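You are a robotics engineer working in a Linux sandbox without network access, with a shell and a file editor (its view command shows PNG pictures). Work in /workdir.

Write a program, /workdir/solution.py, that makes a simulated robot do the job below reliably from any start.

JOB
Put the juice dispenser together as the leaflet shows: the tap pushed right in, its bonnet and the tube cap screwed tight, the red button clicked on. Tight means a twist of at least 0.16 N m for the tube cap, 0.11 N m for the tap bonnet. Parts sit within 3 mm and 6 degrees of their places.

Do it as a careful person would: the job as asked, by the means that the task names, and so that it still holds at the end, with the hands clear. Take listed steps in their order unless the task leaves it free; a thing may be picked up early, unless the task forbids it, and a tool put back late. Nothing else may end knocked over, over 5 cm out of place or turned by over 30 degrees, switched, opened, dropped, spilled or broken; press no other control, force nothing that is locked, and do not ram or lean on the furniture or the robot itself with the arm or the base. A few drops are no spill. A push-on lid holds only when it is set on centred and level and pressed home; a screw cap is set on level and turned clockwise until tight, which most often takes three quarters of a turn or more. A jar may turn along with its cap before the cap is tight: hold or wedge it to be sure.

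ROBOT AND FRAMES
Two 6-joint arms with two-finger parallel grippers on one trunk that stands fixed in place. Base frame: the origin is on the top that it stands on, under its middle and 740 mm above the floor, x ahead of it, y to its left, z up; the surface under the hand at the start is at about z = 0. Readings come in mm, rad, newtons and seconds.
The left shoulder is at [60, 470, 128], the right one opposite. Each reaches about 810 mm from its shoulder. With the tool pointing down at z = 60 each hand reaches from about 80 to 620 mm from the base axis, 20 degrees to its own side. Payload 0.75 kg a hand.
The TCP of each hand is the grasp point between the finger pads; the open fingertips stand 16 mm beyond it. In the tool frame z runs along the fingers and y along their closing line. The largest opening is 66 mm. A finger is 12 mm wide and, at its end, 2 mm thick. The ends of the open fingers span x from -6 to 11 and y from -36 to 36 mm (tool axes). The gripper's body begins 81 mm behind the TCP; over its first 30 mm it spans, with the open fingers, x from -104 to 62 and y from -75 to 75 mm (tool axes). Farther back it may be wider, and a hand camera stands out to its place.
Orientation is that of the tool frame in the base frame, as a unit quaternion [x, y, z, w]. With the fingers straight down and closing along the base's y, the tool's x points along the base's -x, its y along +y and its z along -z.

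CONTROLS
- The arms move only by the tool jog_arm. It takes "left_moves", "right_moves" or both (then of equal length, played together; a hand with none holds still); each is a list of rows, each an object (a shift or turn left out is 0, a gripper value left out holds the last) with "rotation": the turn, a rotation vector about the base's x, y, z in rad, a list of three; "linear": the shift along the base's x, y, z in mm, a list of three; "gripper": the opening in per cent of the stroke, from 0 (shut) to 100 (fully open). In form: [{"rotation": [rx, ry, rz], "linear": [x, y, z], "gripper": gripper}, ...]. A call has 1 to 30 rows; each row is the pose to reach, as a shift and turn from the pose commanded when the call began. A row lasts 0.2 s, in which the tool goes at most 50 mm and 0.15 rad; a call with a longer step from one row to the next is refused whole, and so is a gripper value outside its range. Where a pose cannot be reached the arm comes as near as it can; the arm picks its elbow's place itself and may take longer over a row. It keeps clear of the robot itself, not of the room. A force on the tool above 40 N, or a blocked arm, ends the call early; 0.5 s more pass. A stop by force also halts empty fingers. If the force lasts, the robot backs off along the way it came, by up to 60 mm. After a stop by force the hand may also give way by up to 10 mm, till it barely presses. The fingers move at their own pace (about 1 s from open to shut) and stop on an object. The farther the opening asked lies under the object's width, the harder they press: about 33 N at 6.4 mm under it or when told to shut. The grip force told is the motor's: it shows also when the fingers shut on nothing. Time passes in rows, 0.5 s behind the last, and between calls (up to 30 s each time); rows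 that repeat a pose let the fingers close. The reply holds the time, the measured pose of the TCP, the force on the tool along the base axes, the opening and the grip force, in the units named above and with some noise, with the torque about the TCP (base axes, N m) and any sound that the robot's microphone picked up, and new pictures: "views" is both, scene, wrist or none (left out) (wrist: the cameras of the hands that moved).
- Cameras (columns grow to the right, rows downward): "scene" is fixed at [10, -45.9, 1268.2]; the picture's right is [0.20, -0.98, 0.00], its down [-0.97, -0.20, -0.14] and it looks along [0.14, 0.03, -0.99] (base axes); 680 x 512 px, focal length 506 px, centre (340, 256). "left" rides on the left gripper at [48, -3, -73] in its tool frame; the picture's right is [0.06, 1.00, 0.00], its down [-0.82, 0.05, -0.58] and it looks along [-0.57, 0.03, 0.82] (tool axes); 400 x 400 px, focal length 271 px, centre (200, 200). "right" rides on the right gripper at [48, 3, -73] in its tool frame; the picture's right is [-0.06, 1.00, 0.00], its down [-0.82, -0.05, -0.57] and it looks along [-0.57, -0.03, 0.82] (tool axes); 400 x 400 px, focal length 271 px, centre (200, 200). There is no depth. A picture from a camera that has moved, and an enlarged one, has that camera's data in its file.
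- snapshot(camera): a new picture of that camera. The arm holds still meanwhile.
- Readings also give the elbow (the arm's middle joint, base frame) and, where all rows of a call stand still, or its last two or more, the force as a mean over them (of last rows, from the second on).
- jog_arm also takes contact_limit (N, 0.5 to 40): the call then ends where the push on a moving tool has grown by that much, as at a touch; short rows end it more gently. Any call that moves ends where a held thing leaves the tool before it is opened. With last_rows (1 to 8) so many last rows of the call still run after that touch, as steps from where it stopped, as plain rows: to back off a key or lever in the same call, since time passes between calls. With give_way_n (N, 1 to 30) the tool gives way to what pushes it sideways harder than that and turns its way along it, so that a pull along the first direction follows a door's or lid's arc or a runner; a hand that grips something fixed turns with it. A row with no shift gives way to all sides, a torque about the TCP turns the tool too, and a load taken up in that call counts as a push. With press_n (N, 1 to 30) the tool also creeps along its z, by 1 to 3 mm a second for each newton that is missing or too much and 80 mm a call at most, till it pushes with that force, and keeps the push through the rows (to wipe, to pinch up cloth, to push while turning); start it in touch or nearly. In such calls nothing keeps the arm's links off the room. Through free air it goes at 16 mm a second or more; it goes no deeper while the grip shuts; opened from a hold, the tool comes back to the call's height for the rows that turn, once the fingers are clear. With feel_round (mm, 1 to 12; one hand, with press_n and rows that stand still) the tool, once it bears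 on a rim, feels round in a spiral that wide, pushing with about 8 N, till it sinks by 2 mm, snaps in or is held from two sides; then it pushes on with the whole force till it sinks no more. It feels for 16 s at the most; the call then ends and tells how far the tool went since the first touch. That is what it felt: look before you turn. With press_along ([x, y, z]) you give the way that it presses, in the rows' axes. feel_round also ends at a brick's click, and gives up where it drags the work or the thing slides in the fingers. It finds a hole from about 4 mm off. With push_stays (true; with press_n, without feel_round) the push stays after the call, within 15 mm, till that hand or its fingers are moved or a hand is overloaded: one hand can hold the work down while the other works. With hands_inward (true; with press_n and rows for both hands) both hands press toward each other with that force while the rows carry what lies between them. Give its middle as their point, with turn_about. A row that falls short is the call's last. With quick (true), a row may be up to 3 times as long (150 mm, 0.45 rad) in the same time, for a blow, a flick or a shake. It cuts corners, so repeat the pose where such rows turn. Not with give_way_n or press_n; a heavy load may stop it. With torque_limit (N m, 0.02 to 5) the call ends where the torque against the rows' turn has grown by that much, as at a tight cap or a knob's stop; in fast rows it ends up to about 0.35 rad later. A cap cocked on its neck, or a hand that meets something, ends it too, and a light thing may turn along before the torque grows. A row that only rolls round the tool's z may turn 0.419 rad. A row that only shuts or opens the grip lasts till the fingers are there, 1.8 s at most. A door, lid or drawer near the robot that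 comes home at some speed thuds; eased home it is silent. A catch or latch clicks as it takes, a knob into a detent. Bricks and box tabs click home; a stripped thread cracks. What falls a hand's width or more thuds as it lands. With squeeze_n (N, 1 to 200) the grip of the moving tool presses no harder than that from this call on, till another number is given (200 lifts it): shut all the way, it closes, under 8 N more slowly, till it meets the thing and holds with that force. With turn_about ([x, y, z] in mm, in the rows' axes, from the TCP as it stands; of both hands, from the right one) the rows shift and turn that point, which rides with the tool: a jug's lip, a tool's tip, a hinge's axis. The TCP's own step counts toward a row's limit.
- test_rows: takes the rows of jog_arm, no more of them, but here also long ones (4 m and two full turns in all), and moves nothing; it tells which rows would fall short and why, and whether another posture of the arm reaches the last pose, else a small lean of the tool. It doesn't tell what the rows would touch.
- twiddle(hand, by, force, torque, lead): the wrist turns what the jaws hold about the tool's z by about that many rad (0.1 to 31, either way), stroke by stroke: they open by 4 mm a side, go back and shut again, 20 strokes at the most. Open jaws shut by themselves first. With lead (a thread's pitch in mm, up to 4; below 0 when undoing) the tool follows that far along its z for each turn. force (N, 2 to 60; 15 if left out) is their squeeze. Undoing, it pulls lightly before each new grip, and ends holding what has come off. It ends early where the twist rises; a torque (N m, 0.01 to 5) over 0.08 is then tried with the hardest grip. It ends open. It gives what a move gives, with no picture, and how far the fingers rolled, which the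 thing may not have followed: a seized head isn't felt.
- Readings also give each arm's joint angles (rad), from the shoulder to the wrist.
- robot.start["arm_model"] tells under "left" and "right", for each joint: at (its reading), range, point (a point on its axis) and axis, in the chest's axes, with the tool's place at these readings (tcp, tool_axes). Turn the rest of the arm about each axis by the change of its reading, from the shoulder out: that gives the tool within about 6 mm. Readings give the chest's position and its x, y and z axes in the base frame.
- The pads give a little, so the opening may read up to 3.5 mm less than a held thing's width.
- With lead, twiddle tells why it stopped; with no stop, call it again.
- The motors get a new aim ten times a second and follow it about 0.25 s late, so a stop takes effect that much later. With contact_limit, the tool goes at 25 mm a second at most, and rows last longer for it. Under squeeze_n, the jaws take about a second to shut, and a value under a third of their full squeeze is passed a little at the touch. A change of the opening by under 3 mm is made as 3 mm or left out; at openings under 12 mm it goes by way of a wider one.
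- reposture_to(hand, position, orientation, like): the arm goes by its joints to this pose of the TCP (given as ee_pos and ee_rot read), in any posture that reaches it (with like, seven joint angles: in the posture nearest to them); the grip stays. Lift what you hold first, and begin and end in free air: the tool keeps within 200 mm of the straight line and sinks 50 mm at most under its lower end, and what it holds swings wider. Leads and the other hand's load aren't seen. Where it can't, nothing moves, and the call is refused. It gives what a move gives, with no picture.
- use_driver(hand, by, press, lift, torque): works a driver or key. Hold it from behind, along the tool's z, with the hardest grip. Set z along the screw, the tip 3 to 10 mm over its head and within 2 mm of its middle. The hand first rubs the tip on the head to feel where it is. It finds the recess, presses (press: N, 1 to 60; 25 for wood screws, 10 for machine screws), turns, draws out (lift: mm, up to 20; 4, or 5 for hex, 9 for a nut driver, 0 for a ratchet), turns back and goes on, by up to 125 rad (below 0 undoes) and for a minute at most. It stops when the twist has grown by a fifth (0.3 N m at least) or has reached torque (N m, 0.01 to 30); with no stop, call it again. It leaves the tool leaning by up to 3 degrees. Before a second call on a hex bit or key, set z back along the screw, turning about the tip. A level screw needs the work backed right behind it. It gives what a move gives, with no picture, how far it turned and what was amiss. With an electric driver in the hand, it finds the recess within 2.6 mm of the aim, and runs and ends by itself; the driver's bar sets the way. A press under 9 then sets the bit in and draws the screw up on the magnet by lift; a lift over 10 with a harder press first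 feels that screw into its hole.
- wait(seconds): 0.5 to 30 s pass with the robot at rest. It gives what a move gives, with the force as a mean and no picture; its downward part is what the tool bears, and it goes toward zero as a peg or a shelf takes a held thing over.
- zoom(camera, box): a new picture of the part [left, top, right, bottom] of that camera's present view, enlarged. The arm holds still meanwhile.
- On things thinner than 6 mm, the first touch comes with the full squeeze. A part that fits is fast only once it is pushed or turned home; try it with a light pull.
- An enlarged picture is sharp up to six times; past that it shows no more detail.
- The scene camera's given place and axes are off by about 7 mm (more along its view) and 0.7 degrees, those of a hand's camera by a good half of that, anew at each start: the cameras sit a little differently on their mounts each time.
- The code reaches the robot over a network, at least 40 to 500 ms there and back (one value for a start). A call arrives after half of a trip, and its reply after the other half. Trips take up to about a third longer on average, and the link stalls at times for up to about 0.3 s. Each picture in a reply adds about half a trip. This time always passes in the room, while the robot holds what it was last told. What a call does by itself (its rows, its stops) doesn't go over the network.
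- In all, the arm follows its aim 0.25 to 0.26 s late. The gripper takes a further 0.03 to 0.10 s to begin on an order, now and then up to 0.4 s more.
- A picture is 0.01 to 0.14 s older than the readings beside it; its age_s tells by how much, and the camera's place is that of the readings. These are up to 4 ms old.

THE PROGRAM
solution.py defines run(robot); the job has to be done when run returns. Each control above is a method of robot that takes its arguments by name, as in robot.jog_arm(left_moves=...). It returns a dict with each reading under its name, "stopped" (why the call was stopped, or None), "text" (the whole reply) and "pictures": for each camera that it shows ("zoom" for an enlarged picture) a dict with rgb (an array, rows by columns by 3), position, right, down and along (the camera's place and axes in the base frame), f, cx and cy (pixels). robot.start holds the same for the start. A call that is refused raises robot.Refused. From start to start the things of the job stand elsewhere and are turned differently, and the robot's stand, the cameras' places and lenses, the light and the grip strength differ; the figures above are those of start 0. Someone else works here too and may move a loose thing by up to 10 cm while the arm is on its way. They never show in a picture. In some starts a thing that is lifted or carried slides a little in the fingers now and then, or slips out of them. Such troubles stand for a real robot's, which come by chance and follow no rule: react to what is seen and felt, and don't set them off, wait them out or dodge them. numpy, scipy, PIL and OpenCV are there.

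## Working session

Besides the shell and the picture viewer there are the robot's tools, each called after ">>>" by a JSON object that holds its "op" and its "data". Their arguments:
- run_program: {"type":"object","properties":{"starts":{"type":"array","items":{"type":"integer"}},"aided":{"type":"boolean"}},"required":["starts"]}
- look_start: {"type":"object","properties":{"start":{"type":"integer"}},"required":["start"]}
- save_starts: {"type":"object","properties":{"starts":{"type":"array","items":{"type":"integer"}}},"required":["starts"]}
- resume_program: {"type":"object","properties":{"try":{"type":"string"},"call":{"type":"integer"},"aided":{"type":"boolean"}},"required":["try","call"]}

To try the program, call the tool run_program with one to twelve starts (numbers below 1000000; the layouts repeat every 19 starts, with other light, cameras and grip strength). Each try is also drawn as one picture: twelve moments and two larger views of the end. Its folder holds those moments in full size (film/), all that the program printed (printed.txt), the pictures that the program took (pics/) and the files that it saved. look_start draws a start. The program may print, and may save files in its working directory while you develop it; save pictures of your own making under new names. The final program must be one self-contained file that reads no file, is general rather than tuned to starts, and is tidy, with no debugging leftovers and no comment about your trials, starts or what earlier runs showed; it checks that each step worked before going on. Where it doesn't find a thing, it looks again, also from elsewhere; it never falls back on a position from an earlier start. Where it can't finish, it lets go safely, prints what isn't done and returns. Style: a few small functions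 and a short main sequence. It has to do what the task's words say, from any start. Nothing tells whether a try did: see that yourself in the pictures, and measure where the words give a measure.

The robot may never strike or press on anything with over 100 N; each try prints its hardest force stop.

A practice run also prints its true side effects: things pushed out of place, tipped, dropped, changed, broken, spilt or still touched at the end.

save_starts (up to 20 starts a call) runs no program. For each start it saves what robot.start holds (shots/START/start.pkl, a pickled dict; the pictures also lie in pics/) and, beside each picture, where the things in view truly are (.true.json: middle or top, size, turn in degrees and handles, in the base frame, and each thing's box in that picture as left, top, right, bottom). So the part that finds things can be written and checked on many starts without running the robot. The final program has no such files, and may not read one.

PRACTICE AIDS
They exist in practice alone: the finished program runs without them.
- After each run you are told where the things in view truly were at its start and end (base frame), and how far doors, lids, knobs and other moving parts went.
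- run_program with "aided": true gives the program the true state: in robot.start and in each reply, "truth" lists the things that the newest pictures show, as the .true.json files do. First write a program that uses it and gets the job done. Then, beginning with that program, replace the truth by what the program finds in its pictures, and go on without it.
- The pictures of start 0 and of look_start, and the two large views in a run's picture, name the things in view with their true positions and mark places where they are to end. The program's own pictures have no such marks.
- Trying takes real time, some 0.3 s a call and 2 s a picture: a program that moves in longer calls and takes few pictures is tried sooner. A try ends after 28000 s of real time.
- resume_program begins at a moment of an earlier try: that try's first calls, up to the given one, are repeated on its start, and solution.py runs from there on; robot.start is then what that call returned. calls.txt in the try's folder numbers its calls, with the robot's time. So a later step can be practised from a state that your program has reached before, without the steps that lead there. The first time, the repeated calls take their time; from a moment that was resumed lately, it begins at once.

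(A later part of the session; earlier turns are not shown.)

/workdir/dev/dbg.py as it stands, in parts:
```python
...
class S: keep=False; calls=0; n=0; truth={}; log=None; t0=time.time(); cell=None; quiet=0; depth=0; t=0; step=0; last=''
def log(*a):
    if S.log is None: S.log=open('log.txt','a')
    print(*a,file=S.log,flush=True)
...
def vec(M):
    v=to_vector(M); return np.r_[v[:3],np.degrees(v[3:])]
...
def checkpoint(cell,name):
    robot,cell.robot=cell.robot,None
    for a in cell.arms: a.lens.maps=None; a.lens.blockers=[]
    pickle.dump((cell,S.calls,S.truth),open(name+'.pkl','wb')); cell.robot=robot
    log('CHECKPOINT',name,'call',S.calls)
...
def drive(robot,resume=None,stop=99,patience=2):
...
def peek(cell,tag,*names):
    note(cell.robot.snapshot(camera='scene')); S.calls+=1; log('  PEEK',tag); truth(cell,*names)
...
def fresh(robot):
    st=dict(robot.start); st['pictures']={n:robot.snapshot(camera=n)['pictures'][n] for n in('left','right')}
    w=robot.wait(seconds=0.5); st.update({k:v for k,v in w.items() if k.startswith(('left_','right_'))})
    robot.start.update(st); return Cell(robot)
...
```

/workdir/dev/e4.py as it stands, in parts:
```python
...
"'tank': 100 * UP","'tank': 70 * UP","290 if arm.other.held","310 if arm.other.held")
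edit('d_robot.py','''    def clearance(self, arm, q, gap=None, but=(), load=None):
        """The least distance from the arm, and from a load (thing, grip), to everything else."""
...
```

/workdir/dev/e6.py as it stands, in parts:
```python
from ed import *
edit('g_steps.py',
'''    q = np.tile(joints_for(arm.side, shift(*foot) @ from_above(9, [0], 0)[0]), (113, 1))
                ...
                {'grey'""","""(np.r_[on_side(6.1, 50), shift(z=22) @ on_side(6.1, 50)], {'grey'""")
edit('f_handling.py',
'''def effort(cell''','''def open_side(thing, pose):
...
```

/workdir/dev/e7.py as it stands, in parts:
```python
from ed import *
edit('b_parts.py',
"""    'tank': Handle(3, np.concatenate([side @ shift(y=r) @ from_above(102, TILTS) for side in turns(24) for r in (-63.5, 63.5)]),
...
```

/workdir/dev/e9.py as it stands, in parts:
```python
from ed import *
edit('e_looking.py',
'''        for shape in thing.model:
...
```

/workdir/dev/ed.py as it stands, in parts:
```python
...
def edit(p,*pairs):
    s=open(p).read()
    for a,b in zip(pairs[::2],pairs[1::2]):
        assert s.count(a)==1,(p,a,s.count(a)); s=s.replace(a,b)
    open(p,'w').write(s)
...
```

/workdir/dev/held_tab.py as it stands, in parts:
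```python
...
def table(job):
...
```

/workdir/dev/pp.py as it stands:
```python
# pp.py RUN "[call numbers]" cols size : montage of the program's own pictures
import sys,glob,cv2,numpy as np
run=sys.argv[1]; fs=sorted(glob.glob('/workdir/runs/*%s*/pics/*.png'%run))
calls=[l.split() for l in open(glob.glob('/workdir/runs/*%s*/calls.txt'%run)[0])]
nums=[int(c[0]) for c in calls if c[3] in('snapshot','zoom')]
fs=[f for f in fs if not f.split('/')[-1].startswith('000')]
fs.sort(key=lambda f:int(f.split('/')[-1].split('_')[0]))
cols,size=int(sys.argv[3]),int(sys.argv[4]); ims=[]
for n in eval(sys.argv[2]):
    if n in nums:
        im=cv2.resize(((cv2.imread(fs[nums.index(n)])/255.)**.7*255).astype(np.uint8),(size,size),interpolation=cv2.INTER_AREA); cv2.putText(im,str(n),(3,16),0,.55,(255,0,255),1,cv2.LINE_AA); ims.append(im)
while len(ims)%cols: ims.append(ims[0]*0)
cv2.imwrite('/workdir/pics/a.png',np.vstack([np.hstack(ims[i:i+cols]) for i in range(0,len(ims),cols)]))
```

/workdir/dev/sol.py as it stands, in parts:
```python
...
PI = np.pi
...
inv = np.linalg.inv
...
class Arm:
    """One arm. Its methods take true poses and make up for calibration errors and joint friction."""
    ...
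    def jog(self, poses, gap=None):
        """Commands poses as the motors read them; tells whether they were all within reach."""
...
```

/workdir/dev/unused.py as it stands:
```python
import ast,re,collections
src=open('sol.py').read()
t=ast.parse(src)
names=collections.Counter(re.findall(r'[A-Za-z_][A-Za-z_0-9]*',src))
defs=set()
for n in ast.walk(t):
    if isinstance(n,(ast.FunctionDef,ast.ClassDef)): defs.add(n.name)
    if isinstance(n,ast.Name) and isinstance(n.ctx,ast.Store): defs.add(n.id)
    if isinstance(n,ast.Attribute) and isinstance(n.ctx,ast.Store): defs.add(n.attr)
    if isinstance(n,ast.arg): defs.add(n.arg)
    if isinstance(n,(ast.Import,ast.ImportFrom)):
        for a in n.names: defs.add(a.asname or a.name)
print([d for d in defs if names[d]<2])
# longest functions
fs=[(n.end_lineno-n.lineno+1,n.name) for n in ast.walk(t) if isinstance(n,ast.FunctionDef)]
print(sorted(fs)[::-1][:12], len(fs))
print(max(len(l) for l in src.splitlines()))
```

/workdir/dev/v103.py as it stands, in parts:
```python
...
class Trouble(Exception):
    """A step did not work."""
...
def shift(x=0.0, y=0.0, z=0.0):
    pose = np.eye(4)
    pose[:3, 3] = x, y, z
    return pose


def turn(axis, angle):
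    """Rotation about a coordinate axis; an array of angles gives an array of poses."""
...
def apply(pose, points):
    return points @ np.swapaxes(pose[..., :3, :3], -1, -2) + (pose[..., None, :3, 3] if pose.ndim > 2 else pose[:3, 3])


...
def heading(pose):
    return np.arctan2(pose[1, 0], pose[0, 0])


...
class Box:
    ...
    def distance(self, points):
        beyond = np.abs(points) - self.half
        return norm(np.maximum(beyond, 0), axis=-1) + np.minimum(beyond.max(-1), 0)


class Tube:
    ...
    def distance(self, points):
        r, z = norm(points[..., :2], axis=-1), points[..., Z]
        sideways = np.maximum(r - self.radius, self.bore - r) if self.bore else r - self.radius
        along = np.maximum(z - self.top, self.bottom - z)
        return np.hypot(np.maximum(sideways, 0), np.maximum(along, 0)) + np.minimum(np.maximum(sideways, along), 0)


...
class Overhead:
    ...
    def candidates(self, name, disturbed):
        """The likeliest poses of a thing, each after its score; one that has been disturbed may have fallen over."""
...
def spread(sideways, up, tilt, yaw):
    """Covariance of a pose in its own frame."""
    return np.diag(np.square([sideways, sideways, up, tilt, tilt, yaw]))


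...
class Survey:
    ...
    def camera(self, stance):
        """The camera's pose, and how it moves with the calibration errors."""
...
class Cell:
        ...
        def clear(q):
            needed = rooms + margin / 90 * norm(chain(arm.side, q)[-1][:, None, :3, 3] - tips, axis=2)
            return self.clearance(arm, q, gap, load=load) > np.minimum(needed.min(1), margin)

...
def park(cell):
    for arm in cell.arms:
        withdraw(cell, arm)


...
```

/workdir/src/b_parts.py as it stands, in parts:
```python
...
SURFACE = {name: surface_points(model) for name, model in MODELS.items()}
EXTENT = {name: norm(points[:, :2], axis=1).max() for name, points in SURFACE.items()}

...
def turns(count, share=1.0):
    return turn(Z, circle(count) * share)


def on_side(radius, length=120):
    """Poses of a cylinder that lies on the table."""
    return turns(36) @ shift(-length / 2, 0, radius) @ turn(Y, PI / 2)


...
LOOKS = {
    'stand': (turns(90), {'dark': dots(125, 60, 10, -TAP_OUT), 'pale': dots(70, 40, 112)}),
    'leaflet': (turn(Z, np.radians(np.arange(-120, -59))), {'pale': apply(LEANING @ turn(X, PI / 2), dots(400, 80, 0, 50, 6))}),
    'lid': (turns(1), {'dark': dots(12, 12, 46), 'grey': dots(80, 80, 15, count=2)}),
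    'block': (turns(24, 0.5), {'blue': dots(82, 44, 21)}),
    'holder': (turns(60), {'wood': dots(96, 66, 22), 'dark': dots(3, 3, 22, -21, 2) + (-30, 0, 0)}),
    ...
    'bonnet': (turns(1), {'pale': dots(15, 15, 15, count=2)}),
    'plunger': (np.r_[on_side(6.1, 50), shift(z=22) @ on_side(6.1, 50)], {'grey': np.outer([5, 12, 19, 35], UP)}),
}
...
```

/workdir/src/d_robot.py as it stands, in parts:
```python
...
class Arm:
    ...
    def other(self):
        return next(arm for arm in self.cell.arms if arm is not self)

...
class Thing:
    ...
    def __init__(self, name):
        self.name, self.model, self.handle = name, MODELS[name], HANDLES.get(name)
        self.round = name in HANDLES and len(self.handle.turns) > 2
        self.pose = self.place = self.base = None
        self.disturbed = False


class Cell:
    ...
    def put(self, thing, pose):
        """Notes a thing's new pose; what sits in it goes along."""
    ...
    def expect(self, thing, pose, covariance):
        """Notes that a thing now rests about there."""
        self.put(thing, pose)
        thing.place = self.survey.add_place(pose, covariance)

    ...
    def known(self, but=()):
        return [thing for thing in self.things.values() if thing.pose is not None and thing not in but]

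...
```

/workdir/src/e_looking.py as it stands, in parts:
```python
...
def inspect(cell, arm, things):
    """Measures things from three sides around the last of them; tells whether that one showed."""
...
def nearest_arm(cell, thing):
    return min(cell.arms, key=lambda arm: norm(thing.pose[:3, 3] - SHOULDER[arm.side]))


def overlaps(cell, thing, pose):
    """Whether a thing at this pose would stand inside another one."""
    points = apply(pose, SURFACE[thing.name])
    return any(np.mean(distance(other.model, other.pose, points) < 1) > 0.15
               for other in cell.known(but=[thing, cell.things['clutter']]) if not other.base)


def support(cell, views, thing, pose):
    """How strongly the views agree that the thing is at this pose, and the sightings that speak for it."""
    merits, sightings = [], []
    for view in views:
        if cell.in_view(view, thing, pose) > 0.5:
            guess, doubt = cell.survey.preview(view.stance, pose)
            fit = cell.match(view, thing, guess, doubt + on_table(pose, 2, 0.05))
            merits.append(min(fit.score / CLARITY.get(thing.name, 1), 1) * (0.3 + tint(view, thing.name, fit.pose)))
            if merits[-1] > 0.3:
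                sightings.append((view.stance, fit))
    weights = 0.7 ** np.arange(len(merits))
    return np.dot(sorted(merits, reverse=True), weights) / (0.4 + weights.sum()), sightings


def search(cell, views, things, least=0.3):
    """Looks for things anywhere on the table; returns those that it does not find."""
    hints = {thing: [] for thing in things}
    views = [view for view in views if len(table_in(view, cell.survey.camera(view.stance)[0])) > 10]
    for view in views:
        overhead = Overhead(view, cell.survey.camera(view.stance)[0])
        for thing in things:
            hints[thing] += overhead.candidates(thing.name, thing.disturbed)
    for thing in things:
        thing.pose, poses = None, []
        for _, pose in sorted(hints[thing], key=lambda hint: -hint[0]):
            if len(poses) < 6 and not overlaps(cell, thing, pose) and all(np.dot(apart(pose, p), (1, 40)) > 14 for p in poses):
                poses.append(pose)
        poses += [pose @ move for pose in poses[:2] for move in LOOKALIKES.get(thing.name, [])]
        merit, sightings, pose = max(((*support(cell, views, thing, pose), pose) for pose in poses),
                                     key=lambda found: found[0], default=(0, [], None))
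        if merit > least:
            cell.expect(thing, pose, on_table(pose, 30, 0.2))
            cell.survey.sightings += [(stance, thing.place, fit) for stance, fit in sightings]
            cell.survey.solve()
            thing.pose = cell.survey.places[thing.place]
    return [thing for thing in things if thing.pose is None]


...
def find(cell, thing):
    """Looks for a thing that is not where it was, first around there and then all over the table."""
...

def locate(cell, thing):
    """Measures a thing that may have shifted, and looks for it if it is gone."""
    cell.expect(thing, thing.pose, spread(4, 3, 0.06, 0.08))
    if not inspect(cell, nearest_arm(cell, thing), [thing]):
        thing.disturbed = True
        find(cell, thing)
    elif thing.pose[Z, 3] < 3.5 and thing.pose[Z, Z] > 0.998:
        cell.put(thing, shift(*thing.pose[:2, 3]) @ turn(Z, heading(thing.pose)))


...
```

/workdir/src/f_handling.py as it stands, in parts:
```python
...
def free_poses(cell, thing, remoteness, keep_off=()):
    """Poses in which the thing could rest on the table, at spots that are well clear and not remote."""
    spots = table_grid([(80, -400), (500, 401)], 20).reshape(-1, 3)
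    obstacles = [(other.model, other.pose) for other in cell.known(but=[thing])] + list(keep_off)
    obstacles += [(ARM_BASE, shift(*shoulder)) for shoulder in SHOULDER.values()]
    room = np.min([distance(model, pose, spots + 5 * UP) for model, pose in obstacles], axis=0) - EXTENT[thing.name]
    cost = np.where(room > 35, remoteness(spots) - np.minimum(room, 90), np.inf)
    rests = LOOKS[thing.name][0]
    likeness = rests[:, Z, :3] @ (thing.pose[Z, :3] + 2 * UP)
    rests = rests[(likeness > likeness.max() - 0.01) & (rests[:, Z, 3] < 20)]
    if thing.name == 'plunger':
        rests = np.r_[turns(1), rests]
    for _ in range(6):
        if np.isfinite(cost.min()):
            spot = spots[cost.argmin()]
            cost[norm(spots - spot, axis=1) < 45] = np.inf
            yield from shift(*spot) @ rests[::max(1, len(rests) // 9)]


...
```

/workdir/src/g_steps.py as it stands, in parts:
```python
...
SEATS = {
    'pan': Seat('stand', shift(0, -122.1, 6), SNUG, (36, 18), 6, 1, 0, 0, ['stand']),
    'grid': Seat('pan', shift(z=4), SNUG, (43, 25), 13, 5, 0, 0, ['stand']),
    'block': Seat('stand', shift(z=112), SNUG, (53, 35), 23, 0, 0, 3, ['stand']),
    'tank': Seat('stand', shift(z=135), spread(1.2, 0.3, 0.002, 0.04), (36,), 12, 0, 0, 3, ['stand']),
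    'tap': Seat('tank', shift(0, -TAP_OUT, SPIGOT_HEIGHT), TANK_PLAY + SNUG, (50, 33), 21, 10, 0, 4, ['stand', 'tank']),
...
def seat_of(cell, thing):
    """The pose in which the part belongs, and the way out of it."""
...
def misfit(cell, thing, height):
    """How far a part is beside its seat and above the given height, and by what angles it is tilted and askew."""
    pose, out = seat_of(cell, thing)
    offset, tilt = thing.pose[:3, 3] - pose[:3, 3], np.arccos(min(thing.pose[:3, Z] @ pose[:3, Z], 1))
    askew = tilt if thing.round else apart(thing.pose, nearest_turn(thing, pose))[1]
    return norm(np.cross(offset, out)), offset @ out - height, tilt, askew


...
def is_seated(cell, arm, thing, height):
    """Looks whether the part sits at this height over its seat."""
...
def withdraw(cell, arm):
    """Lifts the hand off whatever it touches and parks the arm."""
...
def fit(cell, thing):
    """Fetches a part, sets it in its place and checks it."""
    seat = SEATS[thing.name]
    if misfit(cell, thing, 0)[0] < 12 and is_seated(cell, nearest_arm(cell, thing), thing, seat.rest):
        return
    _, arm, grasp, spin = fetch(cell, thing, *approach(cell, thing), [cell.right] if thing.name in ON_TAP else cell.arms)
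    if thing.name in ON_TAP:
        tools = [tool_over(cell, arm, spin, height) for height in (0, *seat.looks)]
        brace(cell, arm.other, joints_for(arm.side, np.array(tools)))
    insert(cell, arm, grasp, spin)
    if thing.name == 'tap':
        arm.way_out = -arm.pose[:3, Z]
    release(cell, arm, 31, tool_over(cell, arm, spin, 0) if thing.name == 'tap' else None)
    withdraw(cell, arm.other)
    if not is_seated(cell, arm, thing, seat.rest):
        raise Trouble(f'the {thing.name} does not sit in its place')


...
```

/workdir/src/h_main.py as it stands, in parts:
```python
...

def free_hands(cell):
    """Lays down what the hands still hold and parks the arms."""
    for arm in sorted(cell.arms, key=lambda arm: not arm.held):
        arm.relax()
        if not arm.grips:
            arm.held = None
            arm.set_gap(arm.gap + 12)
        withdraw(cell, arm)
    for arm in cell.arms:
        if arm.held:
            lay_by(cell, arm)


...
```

```bash
cd /workdir; for s in 310 311; do awk '$4!="jog_arm"{printf "%s%s ",$1,($4=="zoom"?"z":"")}' runs/103_start$s/calls.txt | cut -c1-700; echo; done; python3 dev/pp.py 103_start310 "range(58,260)" 8 200
```

```text
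4 6 8 10 12 14 17 19 21 23 25 27 30 32 34 36 39 41 44 46 48 50 54 56 59 63 69 71 79 82 105 106 108 140 141 143 166 167 171 173 178 180 183 204 223 242z 245z 249z 253 256 261 264 267 286z 289z 291z 300 303 308z 311z 313z 318 321 323 328 331 333 338z 341z 345z 351 353 359 361 364 384z 386z 389z 393 395 401 406 409 413 437 440 442 447 449 454 457 466 469 472 477 480 483z 485z 489z 516z 518z 521z 525 527 535 546z 549z 578z 581z 583z 588 590 597 611z 614z 638z 641z 643z 647z 649z 854z 856z 859z 864 866 871 883z 886z 914z 917z 919z 924 927 933 935 938 941 969 989 991 994 999 1002 1008 1010 1013 1028z 1031z 1033z 1038 1040 1152z 1154z 1156z 1160z 1163z 1167z 1169z 1196z 1198z 1202z 1207 1209 1214 1

4 6 8 10 12 14 17 19 21 23 25 27 30 32 34 36 40 42 46 48 50 52 56 58 62 64 70 72 81 85 87 92 94 102 105 126 127 129 148 149 153 155 161 164 173 176 178 184 187 190 219z 221z 224z 229 231 237 240 243 252 261 265 268 273z 275z 278z 283 285 289 294 296 299 305 307 312 315 318 330 359z 362z 364z 369 371 376 378 381 400z 402z 406z 411 423 424 428 430 436 440 442 445 463 466 468 473 475 482 485 488z 490z 492z 533z 537z 539z 544 546 551 564z 567z 590z 593z 595z 600 602 607 620z 623z 654z 657z 659z 665z 667z 855z 858z 860z 864 866 871 885z 888z 916z 919z 921z 926 928 934 938 941 944 961 964 966 970 972 977 980 983 1006z 1009z 1011z 1016 1018 1179z 1181z 1183z 1188z 1191z 1193z 1198 1200 1205 1207 12
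```

```bash
cd /workdir; python3 dev/pp.py 103_start310 "list(range(253,314))+[338,341,345]" 6 300; cp pics/a.png pics/b.png; python3 dev/pp.py 103_start311 "list(range(229,279))+list(range(305,365))" 6 300
```

```text
(no output)
```

View /workdir/pics/b.png

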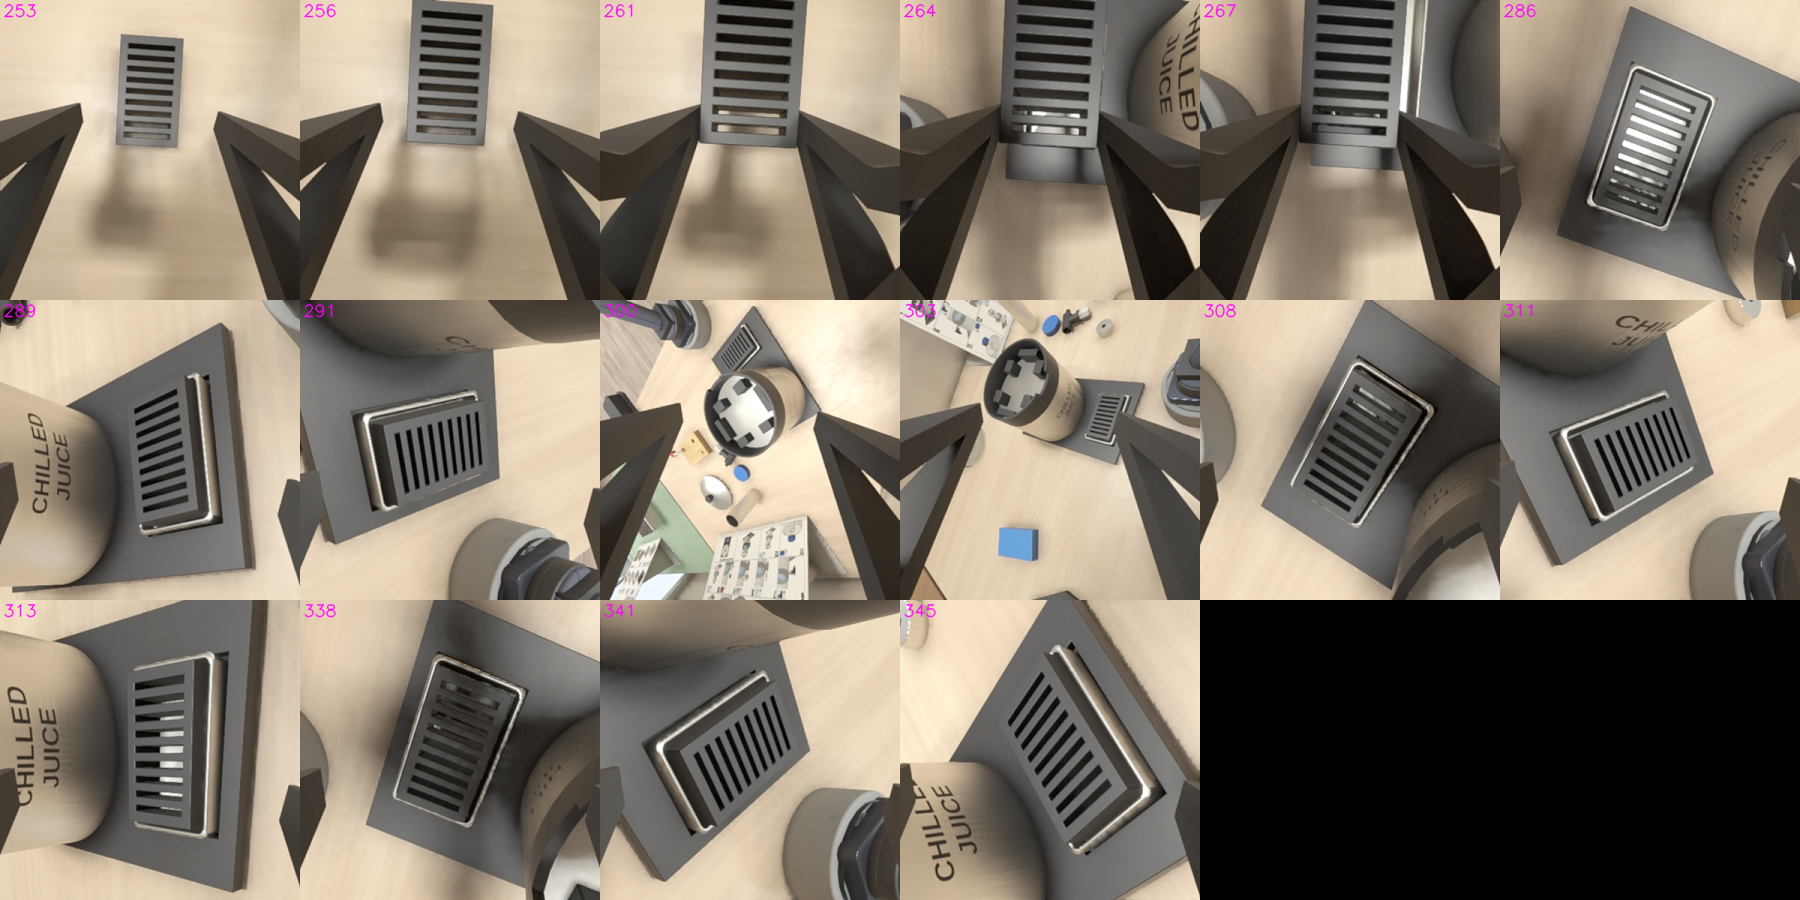

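View /workdir/pics/a.png

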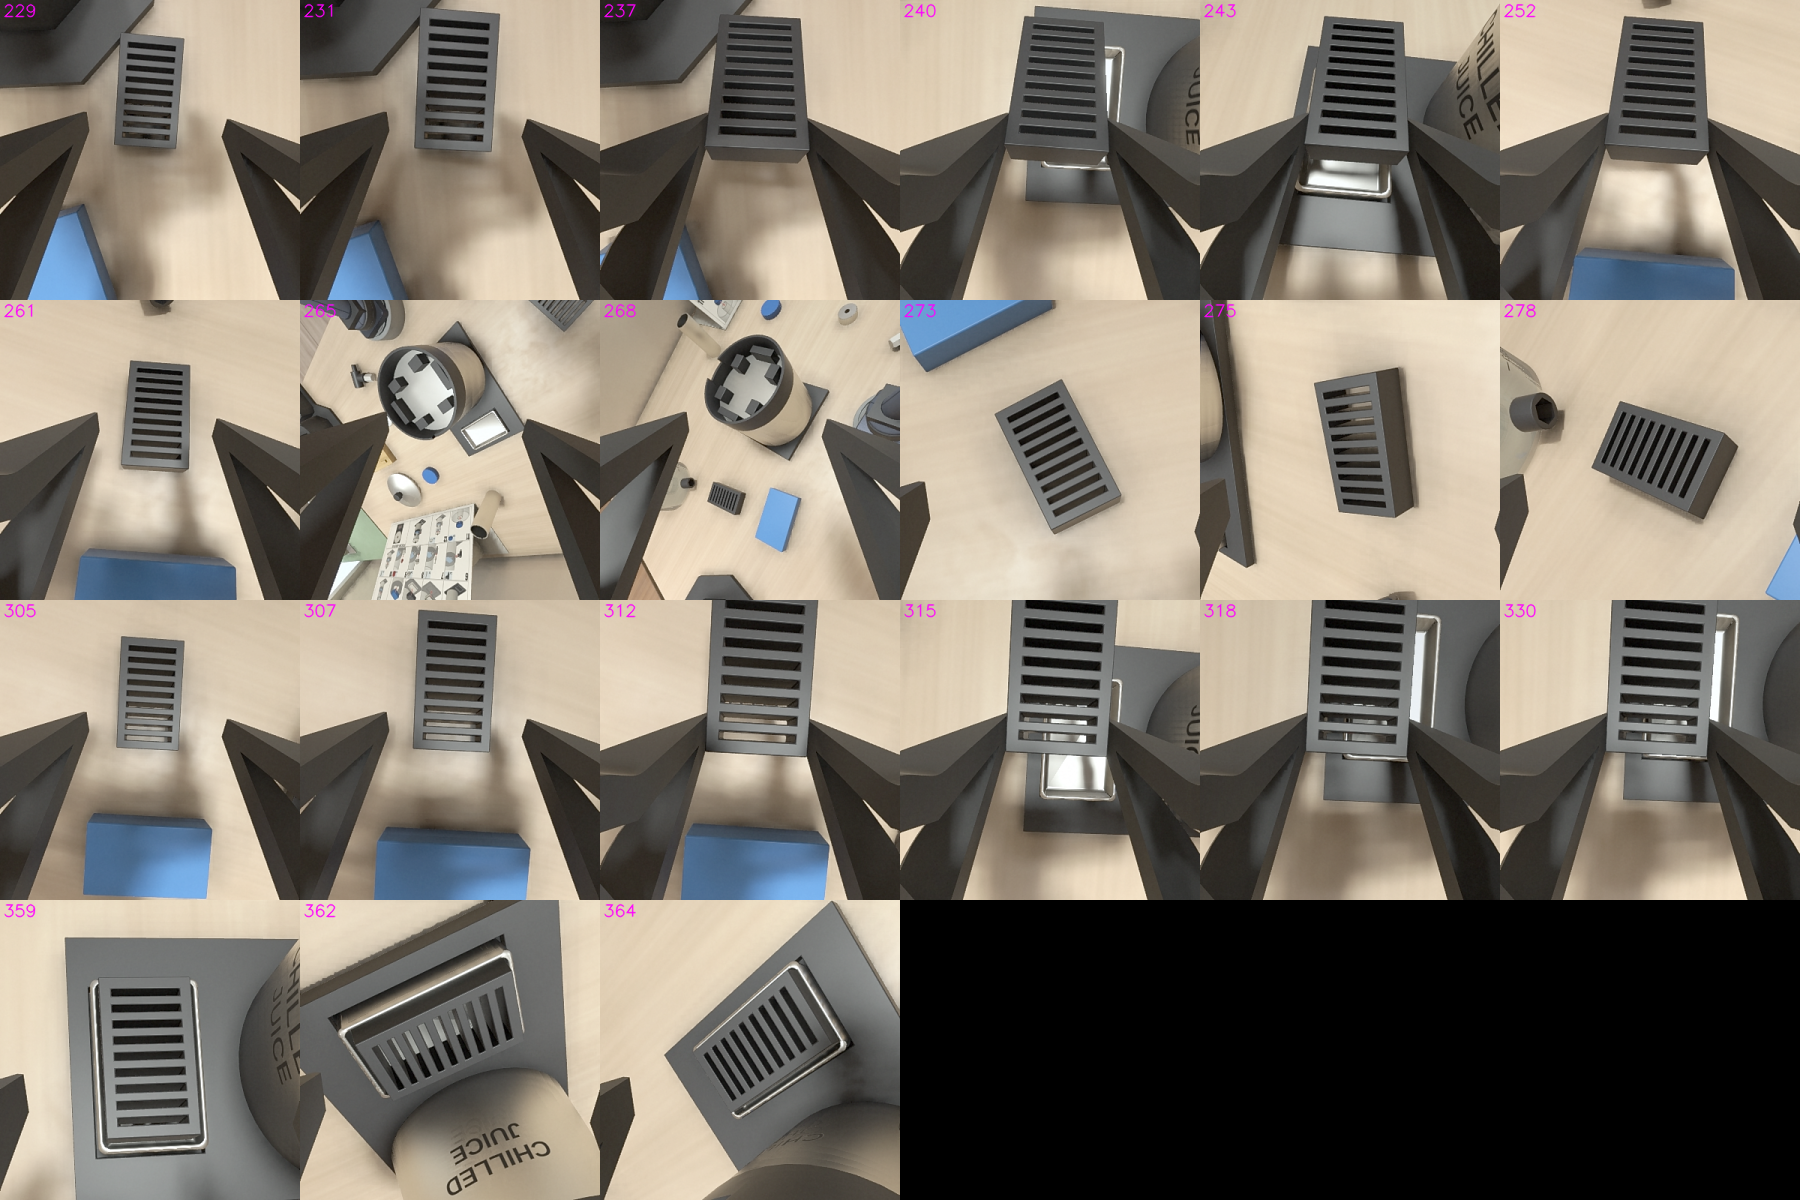

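```bash
cd /workdir/dev; export PYTHONPATH=.:$PYTHONPATH; cat ed.py; cat > /tmp/e.py <<'E'
from ed import *
edit('e_looking.py',
'''def support(cell, views, thing, pose):''',
'''def underside(thing, pose):
    return apply(pose, BULK[thing.name])[:, Z].min()


def touches(cell, thing, pose):
    points = apply(pose, BULK[thing.name])
    return any(distance(other.model, other.pose, points).min() < 1 for other in cell.known(but=[thing, cell.things['clutter']]))


def perched(cell, thing, pose, eye):
    """A pose on the table, raised toward the eye if something low stands there on which the thing may have fallen."""
    way = (eye - pose[:3, 3]) / eye[Z]
    raised = (shift(*height * way) @ pose for height in range(40 if thing.disturbed and overlaps(cell, thing, pose) else 0))
    return next((other for other in raised if not touches(cell, thing, other)), pose)


def support(cell, views, thing, pose):''',
'''            hints[thing] += overhead.candidates(thing.name, thing.disturbed)''',
'''            hints[thing] += [(score, perched(cell, thing, pose, overhead.camera[:3, 3]))
                             for score, pose in overhead.candidates(thing.name, thing.disturbed)]''',
'''    cell.expect(thing, thing.pose, spread(4, 3, 0.06, 0.08))
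    if not inspect(cell, nearest_arm(cell, thing), [thing]):
        thing.disturbed = True
        find(cell, thing)
    elif thing.pose[Z, 3] < 3.5 and thing.pose[Z, Z] > 0.998:
        cell.put(thing, shift(*thing.pose[:2, 3]) @ turn(Z, heading(thing.pose)))
''',
'''    if thing.fallen and underside(thing, thing.pose) < 5 or not confirm(cell, thing):
        thing.disturbed = True
        find(cell, thing)
        if underside(thing, thing.pose) > 5 and not thing.base:
            confirm(cell, thing)
    thing.fallen = False
''',
'''def locate(cell, thing):
    """Measures a thing that may have shifted, and looks for it if it is gone."""
''',
'''def confirm(cell, thing):
    """Measures a thing that may have shifted or tilted a little; tells whether it showed."""
    cell.expect(thing, thing.pose, spread(4, 3, 0.06, 0.08))
    seen = inspect(cell, nearest_arm(cell, thing), [thing])
    rest = max(LOOKS[thing.name][0], key=lambda rest: rest[Z, :3] @ thing.pose[Z, :3])
    ground = thing.pose @ inv(rest)
    if ground[Z, 3] < 3.5 and ground[Z, Z] > 0.998:
        cell.put(thing, shift(*ground[:2, 3]) @ turn(Z, heading(ground)) @ rest)
    return seen


def locate(cell, thing):
    """Measures a thing anew, and looks for it if it is gone or has fallen to the table."""
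''')
edit('b_parts.py',
'''EXTENT = {''',
'''BULK = {name: np.r_[points, points * (1, 1, 0)] for name, points in SURFACE.items()}
EXTENT = {''')
edit('d_robot.py','''        self.disturbed = False
''','''        self.disturbed = self.fallen = False
''')
edit('h_main.py',
'''def free_hands(cell):''',
'''def note_fall(cell, thing):
    """Notes where a part that has left the fingers comes down: in its own opening, or on whatever is below it."""
    seat, (beside, above, _, _) = SEATS[thing.name], misfit(cell, thing, 0)
    pose, thing.fallen = thing.pose, True
    if beside < 3 and above < seat.mouth:
        return cell.put(thing, shift(z=(seat.rest - above) * seat_of(cell, thing)[1][Z]) @ pose)
    while underside(thing, pose) > 1 and not touches(cell, thing, pose):
        pose = shift(z=-1) @ pose
    cell.put(thing, pose)


def free_hands(cell):''',
'''        if not arm.grips:
            arm.held = None
''','''        if not arm.grips:
            if arm.held:
                note_fall(cell, arm.held)
            arm.held = None
''')
edit('g_steps.py',
'''    withdraw(cell, arm.other)
    if not is_seated(''','''    withdraw(cell, arm.other)
    if not seat.force:
        cell.put(thing, shift(z=-seat.free) @ thing.pose)
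    if not is_seated(''')
E
python3 /tmp/e.py; python3 build.py; python3 unused.py
```

```text
import os; os.chdir('/workdir/src')
def edit(p,*pairs):
    s=open(p).read()
    for a,b in zip(pairs[::2],pairs[1::2]):
        assert s.count(a)==1,(p,a,s.count(a)); s=s.replace(a,b)
    open(p,'w').write(s)
def swap(p,start,end,new):
    s=open(p).read(); a=s.index(start); b=s.index(end,a+1) if end else len(s); open(p,'w').write(s[:a]+new+s[b:])
[]
[(32, 'route'), (27, 'drag'), (27, '__init__'), (25, 'push_home'), (23, 'search'), (23, 'look_around'), (21, 'viewpoints'), (21, 'solve'), (21, 'clearance'), (20, 'enter'), (19, 'sight_held'), (19, 'right_tube')] 195
139
```

```bash
cd /workdir/dev; export PYTHONPATH=.:$PYTHONPATH; cat > /tmp/e.py <<'E'
from ed import *
edit('e_looking.py',
'''    if thing.fallen and underside(thing, thing.pose) < 5 or not confirm(cell, thing):''',
'''    tumbled, thing.fallen = thing.fallen and underside(thing, thing.pose) < 5, False
    if tumbled or not confirm(cell, thing):''',
'''            confirm(cell, thing)
    thing.fallen = False
''','''            confirm(cell, thing)
''')
edit('b_parts.py',"'plunger': (np.r_[on_side(6.1, 50),","'plunger': (np.r_[turns(1), on_side(6.1, 50),")
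edit('f_handling.py','''    rests = rests[(likeness > likeness.max() - 0.01) & (rests[:, Z, 3] < 20)]
    if thing.name == 'plunger':
        rests = np.r_[turns(1), rests]
''','''    rests = rests[((likeness > likeness.max() - 0.01) | (thing.name == 'plunger')) & (rests[:, Z, 3] < 20)]
''')
E
python3 /tmp/e.py; python3 build.py; python3 unused.py
cat >> dbg.py <<'E'
def induce(plan):
    """plan: {part: 'seat' or fraction of the travel}"""
    plan=dict(plan); ins,jog,las=sol.insert,Arm.jog,sol.look_at_seat; S.armed=None; S.looks=0
    def drop(arm):
        name=arm.held.name; del plan[name]; S.armed=None; log('DROPPING',name,'at',arm.held.pose[:3,3],'tilt %.0f'%np.degrees(np.arccos(min(arm.held.pose[2,2],1))))
        h=arm.held; jog(arm,[arm.command],arm.gap+(28 if name=='tank' else 10)); pose=h.pose
        try: jog(arm,[shift(z=12)@arm.command]); jog(arm,[arm.command],0)
        except Trouble: pass
        arm.grip=inv(arm.pose)@pose; peek(arm.cell,'DROPPED',name); raise Trouble('induced drop of the '+name)
    def insert(cell,arm,*a):
        S.armed=plan.get(arm.held.name); S.looks=0
        try: return ins(cell,arm,*a)
        finally: S.armed=None
    def j(arm,poses,gap=None):
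        if isinstance(S.armed,float) and arm.held and len(poses)>6:
            jog(arm,poses[:int(len(poses)*S.armed)+1],gap); drop(arm)
        return jog(arm,poses,gap)
    ent=sol.enter
    def enter(cell,arm,*a):
        if S.armed=='seat': drop(arm)
        return ent(cell,arm,*a)
    sol.insert,Arm.jog,sol.enter=insert,j,enter
def ticket(name):
    for k in range(99):
        try: os.mkdir('/workdir/dev/tickets/%s_%d'%(name,k)); return k
        except FileExistsError: pass
E
mkdir -p tickets; cat > ../solution.py <<'E'
import sys; sys.path.insert(0,'/workdir/dev')
from dbg import *
def run(robot):
    S.keep=True; fresh(robot); la=sol.look_around
    def look_around(c):
        looks=dict(sol.LOOKS); del sol.LOOKS['pan']
        la(c); sol.LOOKS.clear(); sol.LOOKS.update(looks)
        t=c.things['pan']; t.disturbed=True; t.pose=shift(339,77,40)@turn(Z,PI/2); checkpoint(c,'lost_ck0')
        sol.note_fall(c,t); log('LANDING',t.pose[:3,3]); sol.locate(c,t); log('LOCATED',vec(t.pose)); sol.park(c)
        t.pose=shift(360,150,40); sol.note_fall(c,t); log('LANDING',t.pose[:3,3]); sol.locate(c,t); log('LOCATED',vec(t.pose)); sol.park(c)
    sol.look_around=look_around
    drive(robot,stop=2,patience=3); print(os.getcwd(), ticket('t'))
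E
```

```text
[]
[(32, 'route'), (27, 'drag'), (27, '__init__'), (25, 'push_home'), (23, 'search'), (23, 'look_around'), (21, 'viewpoints'), (21, 'solve'), (21, 'clearance'), (20, 'enter'), (19, 'sight_held'), (19, 'right_tube')] 195
139
```

>>> {"op": "resume_program", "data": {"try": "103_start304", "call": 222, "aided": true}}

```text
start 304: the program ran to its end; ended at 1110 s after 209 calls; force stops 0; side effects: none; picture: runs/105_start304/film.png
truly, at the start (base frame, mm): dispenser stand middle [343.0, -10.0, 74.0], turned 88.0 degrees; drip pan middle [176.0, 210.0, 8.0], turned 147.0 degrees; drip grid middle [243.0, 354.0, 11.0], turned 5.0 degrees; cooling block middle [270.0, 510.0, 11.0], turned -48.0 degrees; juice tank middle [421.0, 207.0, 60.0], turned -122.0 degrees; tap body middle [290.0, -359.0, 12.0], turned 2.0 degrees; valve plunger middle [185.0, -282.0, 35.0], turned -72.0 degrees; ice tube middle [451.0, -146.0, 60.0], turned 159.0 degrees; tank lid middle [442.0, -293.0, 24.0], turned -85.0 degrees; tap bonnet middle [121.0, 9.0, 8.0], turned -121.0 degrees; tube cap middle [308.0, -145.0, 8.0], turned -84.0 degrees; tap holder middle [194.0, -242.0, 14.0], turned -72.0 degrees
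truly, at the end (base frame, mm): dispenser stand middle [241.0, 61.0, 74.0], turned 90.0 degrees; drip pan middle [319.0, 63.0, 15.0], turned 90.0 degrees; drip grid middle [318.0, 64.0, 22.0], turned 90.0 degrees; cooling block middle [270.0, 510.0, 11.0], turned -48.0 degrees; juice tank middle [478.0, 275.0, 60.0], turned -173.0 degrees; tap body middle [290.0, -359.0, 12.0], turned 2.0 degrees; valve plunger middle [185.0, -282.0, 35.0], turned -72.0 degrees; ice tube middle [451.0, -146.0, 60.0], turned 159.0 degrees; tank lid middle [442.0, -293.0, 24.0], turned -85.0 degrees; tap bonnet middle [104.0, -84.0, 8.0], turned -85.0 degrees; tap button middle [350.0, -421.0, 8.0], turned 14.0 degrees; tube cap middle [308.0, -145.0, 8.0], turned -84.0 degrees
pan: no arm can move the pan as needed
/workdir/runs/105_start304 0
```

```bash
cd /workdir; grep -v "^   \. " runs/105_start304/log.txt | sed -n '/LANDING/,$p' | cut -c1-200 | head -120
```

```text
LANDING [339.  77.  12.]
  fit 12 rest ok l pan score 0.74 n 241 sur 2.0 moved [-0.3  5.1 -3.2 -0.4  3.4 -2.3] vs truth [-2.4  2.9 -3.2 -0.4  3.3 -0.3]
  fit 13 rest ok l pan score 0.75 n 227 sur 2.4 moved [ 1.9  0.3  1.3  0.2 -0.8 -0.4] vs truth [-0.6  3.  -1.8 -0.2  2.5 -0.6]
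  fit 14 rest ok l pan score 0.78 n 256 sur 2.5 moved [-2.   0.   2.5  0.3 -0.3  0.2] vs truth [-1.9  3.3 -0.1  0.   2.3 -0.3]
LOCATED [333.7  77.7  11.2  -1.9   1.9  87.6]
-> withdraw left #68 t748 real 482
-> withdraw right #71 t759 real 487
LANDING [360. 150.  12.]
  fit 15 rest FAIL l pan score 0.14 n 274 sur 2.5 moved [ 0.2 -2.6  0.1 -8.  -0.1 -2.2] vs truth [ 69.2 -20.8   0.1  -6.5   6.1 -90.1]
  fit 16 rest FAIL l pan score 0.13 n 314 sur 2.9 moved [ 0.6 -3.3 -0.4 -9.6 -0.4 -2.2] vs truth [ 68.5 -21.2  -0.4  -8.    7.1 -90. ]
  fit 17 rest FAIL l pan score 0.24 n 247 sur 3.8 moved [ -5.7 -11.2   6.9  -1.3   2.3  -2.1] vs truth [ 60.4 -15.2   6.9   0.7   2.9 -90.1]
-> find pan #77 t777 real 498
--> search #88 t813 real 517
  search pan [335.7  82.5   0.3] yaw 88 err [ -1.3   3.5 -11.7]
LOCATED [335.7  82.5   0.3   0.   -0.1  87.9]
-> withdraw left #88 t813 real 519
-> withdraw right #88 t813 real 519
CHECKPOINT ck0 call 88
=== STEP 0 fit the drip pan #88 t813 real 519
> fit pan #88 t813 real 519
-> fetch pan #88 t813 real 519
--> move pan #88 t813 real 533
XXXX move raised: no arm can move the pan as needed ['move']
> recover #88 t813 real 545
-> withdraw left #90 t843 real 558
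-> withdraw right #92 t845 real 559
  fit 18 rest ok l stand score 0.75 n 497 sur 0.8 moved [-1.1 -0.3 -0.3 -0.1  0.2 -0.1] vs truth [ 0.6  2.9  0.4  0.3  0.1 -0.3]
  fit 19 rest ok l stand score 0.71 n 504 sur 2.0 moved [ 1.4 -0.6 -0.4 -0.6 -0.1  0.1] vs truth [ 1.8  2.5  0.3 -0.2 -0.1 -0.3]
-> withdraw left #97 t860 real 569
-> withdraw right #100 t872 real 575
  fit 20 rest ok l pan score 0.89 n 148 sur 2.4 moved [-7.7  3.3  3.6 -0.2  1.4 -0.1] vs truth [-4.1  4.5 -8.1 -0.2  1.4 -0.2]
  fit 21 rest ok l pan score 0.73 n 190 sur 4.6 moved [ 1.1 -3.1  4.7 -0.6 -0.6 -0.6] vs truth [-2.2  1.8 -3.9 -0.8  0.7 -0.8]
  fit 22 rest ok l pan score 0.86 n 191 sur 2.5 moved [ 2.1  0.3  1.5  0.6 -0.7  0.2] vs truth [-0.2  3.1 -3.7 -0.2  0.1 -0.4]
-> withdraw left #107 t893 real 589
-> withdraw right #110 t903 real 594
  fit 23 rest ok l tank score 0.44 n 392 sur 0.2 moved [-0.   0.1 -0.5 -0.1  0.  -0.3] vs truth [ 2.3  1.8 -0.5 -0.2 -0.1 -0.3]
  fit 24 rest ok l tank score 0.45 n 419 sur 1.3 moved [ 1.2 -0.8 -1.   0.  -0.1  0. ] vs truth [ 3.2  1.1 -1.4 -0.2 -0.2 -0.2]
  fit 25 rest ok l tank score 0.43 n 438 sur 1.3 moved [-0.9  1.2 -0.   0.1 -0.  -0. ] vs truth [ 1.9  2.4 -1.1 -0.1 -0.1 -0.3]
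-> withdraw left #117 t922 real 606
-> withdraw right #120 t932 real 611
  fit 26 rest ok r tube score 0.72 n 84 sur 0.3 moved [-0.3  0.3 -0.9  0.2  0.1  0. ] vs truth [-5.8  0.1 -0.8  0.1 -0.2  0. ]
  fit 27 rest ok r tube score 0.62 n 113 sur 0.9 moved [-0.6 -0.9 -0.4 -0.3  0.1 -0. ] vs truth [-6.3 -0.6 -1.1  0.2  0.1  0. ]
  fit 28 rest ok r tube score 0.60 n 103 sur 0.4 moved [ 0.3  0.  -0.3  0.1 -0.1 -0. ] vs truth [-5.8 -0.3 -1.4  0.1 -0.   0. ]
-> withdraw left #128 t958 real 626
-> withdraw right #128 t958 real 626
=== STEP 0 fit the drip pan #131 t971 real 633
> fit pan #131 t971 real 633
-> fetch pan #131 t971 real 633
--> pick left pan #131 t971 real 633
  fit 29 rest ok l pan score 0.83 n 123 sur 0.7 moved [ 0.1  0.4  0.5  0.  -0.2  0. ] vs truth [-0.7  3.4 -3.6 -0.3  0.2 -0.5]
  fit 30 rest ok l pan score 0.82 n 125 sur 0.9 moved [-1.1 -0.4  0.7 -0.1 -0.   0. ] vs truth [-1.8  3.  -3.  -0.4  0.2 -0.5]
  fit 31 held ok l pan score 0.71 n 213 sur 1.8 moved [ 1.  -0.2  0.4  0.5  1.4  0.2] vs truth [-0.9  3.7 -3.4  0.2  1.2 -0.2]
         [0.52, 0.69, 0.6, 0.57, 0.6]
-> insert left #140 t986 real 644
  fit 32 held ok l pan score 0.68 n 213 sur 0.5 moved [ 0.  0. -0.  0. -0. -0.] vs truth [-0.9  3.3 -3.6 -0.3 -0.4 -0. ]
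         [0.68, 0.68, 0.66, 0.61, 0.65]
  fit 33 rest ok l stand score 0.68 n 65 sur 0.3 moved [ 0.  -0.3 -0.   0.  -0.   0. ] vs truth [ 1.1  2.6  0.4  0.2 -0.1 -0.3]
  fit 34 held ok l pan score 0.69 n 210 sur 0.8 moved [-0.3  0.1  0.6  0.4  0.7  0.2] vs truth [-1.3  3.8 -3.4  0.6  0.3 -0.3]
         [0.57, 0.69, 0.55, 0.58, 0.59]
  fit 35 rest ok l stand score 0.72 n 70 sur 1.0 moved [-0.3  0.7  0.3  0.  -0.   0.1] vs truth [ 0.8  3.3  0.7  0.2 -0.1 -0.2]
--> enter left #145 t992 real 651
--< enter True
-> release left #159 t1006 real 661
-> withdraw right #162 t1010 real 665
-> is_seated left pan #162 t1010 real 665
  fit 36 rest ok l stand score 0.82 n 308 sur 0.6 moved [-0.1  0.3  0.1 -0.  -0.1 -0. ] vs truth [ 0.9  3.2  0.5  0.2 -0.2 -0.3]
  fit 37 rest ok l pan score 0.85 n 158 sur 1.2 moved [ 0.6 -0.8  0.9  0.5 -1.3 -0.6] vs truth [-0.2  3.2 -0.6  0.9 -2.  -0.5]
  fit 38 rest ok l stand score 0.53 n 304 sur 0.8 moved [-0.7  0.1  0.1  0.1 -0.  -0. ] vs truth [ 0.3  3.1  0.5  0.2 -0.1 -0.3]
  fit 39 rest ok l pan score 0.79 n 133 sur 1.8 moved [-1.5  0.1 -0.8 -0.7  0.4 -0. ] vs truth [-1.6  3.4 -1.5  0.2 -1.6 -0.5]
  fit 40 rest ok l stand score 0.71 n 249 sur 1.0 moved [-0.8 -0.2 -0.3 -0.   0.1  0.1] vs truth [-0.   2.9  0.1  0.2  0.  -0.2]
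  fit 41 rest ok l pan score 0.81 n 184 sur 1.6 moved [-0.1 -0.1  0.1 -0.8  0.2  0. ] vs truth [-1.2  3.2 -1.2 -0.5 -1.5 -0.5]
  misfit [ 0.8 -0.2  1.6  1.6]
  TRUTH pan [319.0, 63.0, 15.0] yaw 90.0 tilt 1 [6.0, 24.0] in seat [ 2.  -0.2  1.   0.   0.   0. ]
-< is_seated True
> withdraw left #169 t1030 real 680
> withdraw right #172 t1041 real 685
CHECKPOINT ck1 call 172
=== STEP 1 fit the drip grid #172 t1041 real 685
> fit grid #172 t1041 real 685
-> fetch grid #172 t1041 real 685
--> pick left grid #172 t1041 real 685
  fit 42 rest ok l grid score 0.85 n 443 sur 0.3 moved [ 0.7 -0.2  0.  -0.  -0.1  0.1] vs truth [-0.7 -0.4  0.1 -0.  -0.1 -0.5]
  fit 43 rest ok l grid score 0.83 n 529 sur 0.1 moved [-0.1 -0.4  0.   0.  -0.   0. ] vs truth [-0.7 -0.8  0.1 -0.  -0.1 -0.5]
  fit 44 held ok l grid score 0.73 n 570 sur 0.5 moved [-0.2  0.2  0.1 -0.1  0.3 -0.3] vs truth [-1.2 -0.5  0.3  0.1  0.5 -0.6]
         [0.64, 0.73, 0.68, 0.23, 0.65, 0.38]
-> insert left #181 t1055 real 697
  fit 45 held ok l grid score 0.71 n 570 sur 0.7 moved [ 0.  0. -0.  0.  0.  0.] vs truth [ 0.1  2.4 -0.3 -0.1 -1.6 -0.4]
         [0.71, 0.72, 0.72, 0.24, 0.64, 0.4]
  fit 46 rest ok l stand score 0.76 n 91 sur 0.5 moved [ 0.2 -0.   0.  -0.1 -0.   0.1] vs truth [ 0.8  3.1  0.5  0.1 -0.1 -0.2]
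  fit 47 held ok l grid score 0.72 n 570 sur 0.4 moved [-0.2  0.   0.1  0.1  0.1 -0.1] vs truth [-0.7  3.3 -1.2 -0.3 -1.9 -0.6]
         [0.67, 0.71, 0.71, 0.24, 0.65, 0.39]
  fit 48 rest ok l stand score 0.76 n 88 sur 0.5 moved [ 0.2  0.   0.1 -0.  -0.1  0.1] vs truth [ 0.8  3.1  0.5  0.1 -0.1 -0.2]
--> enter left #186 t1067 real 711
--< enter True
-> release left #193 t1076 real 717
-> withdraw right #196 t1080 real 719
-> is_seated left grid #196 t1080 real 719
  fit 49 rest ok l stand score 0.79 n 342 sur 0.7 moved [-0.1  0.1  0.2  0.  -0.1 -0.1] vs truth [ 0.6  3.1  0.6  0.2 -0.2 -0.3]
  fit 50 rest ok l grid score 0.76 n 662 sur 1.4 moved [-1.2  1.   0.6  1.1  1.6  0.2] vs truth [-1.3  3.5 -2.9  0.7 -0.8 -0.2]
  fit 51 rest ok l stand score 0.77 n 369 sur 0.8 moved [-0.5 -0.3 -0.2 -0.2  0.   0. ] vs truth [ 0.3  2.6  0.2  0.  -0.1 -0.2]
  fit 52 rest ok l grid score 0.68 n 598 sur 2.2 moved [-0.  -0.4  0.5 -1.  -0.1  0.3] vs truth [-1.2  2.9 -2.5 -0.4 -1.   0.1]
  fit 53 rest ok l stand score 0.82 n 350 sur 1.2 moved [-0.4 -0.  -0.4  0.1 -0.2  0. ] vs truth [ 0.3  2.9  0.   0.2 -0.3 -0.2]
  fit 54 rest ok l grid score 0.68 n 606 sur 1.5 moved [ 0.5 -0.4  0.2  0.2 -0.5 -0.1] vs truth [-0.6  2.7 -2.3 -0.  -1.5 -0.1]
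  misfit [ 1.5 -0.7  0.5  0.6]
  TRUTH grid [318.0, 64.0, 22.0] yaw 90.0 tilt 1 [10.0, 33.0] in seat [1.  1.  0.5 0.  0.  0. ]
-< is_seated True
> withdraw left #203 t1099 real 733
> withdraw right #206 t1110 real 738
CHECKPOINT ck2 call 206
END #206 t1110 real 738
```

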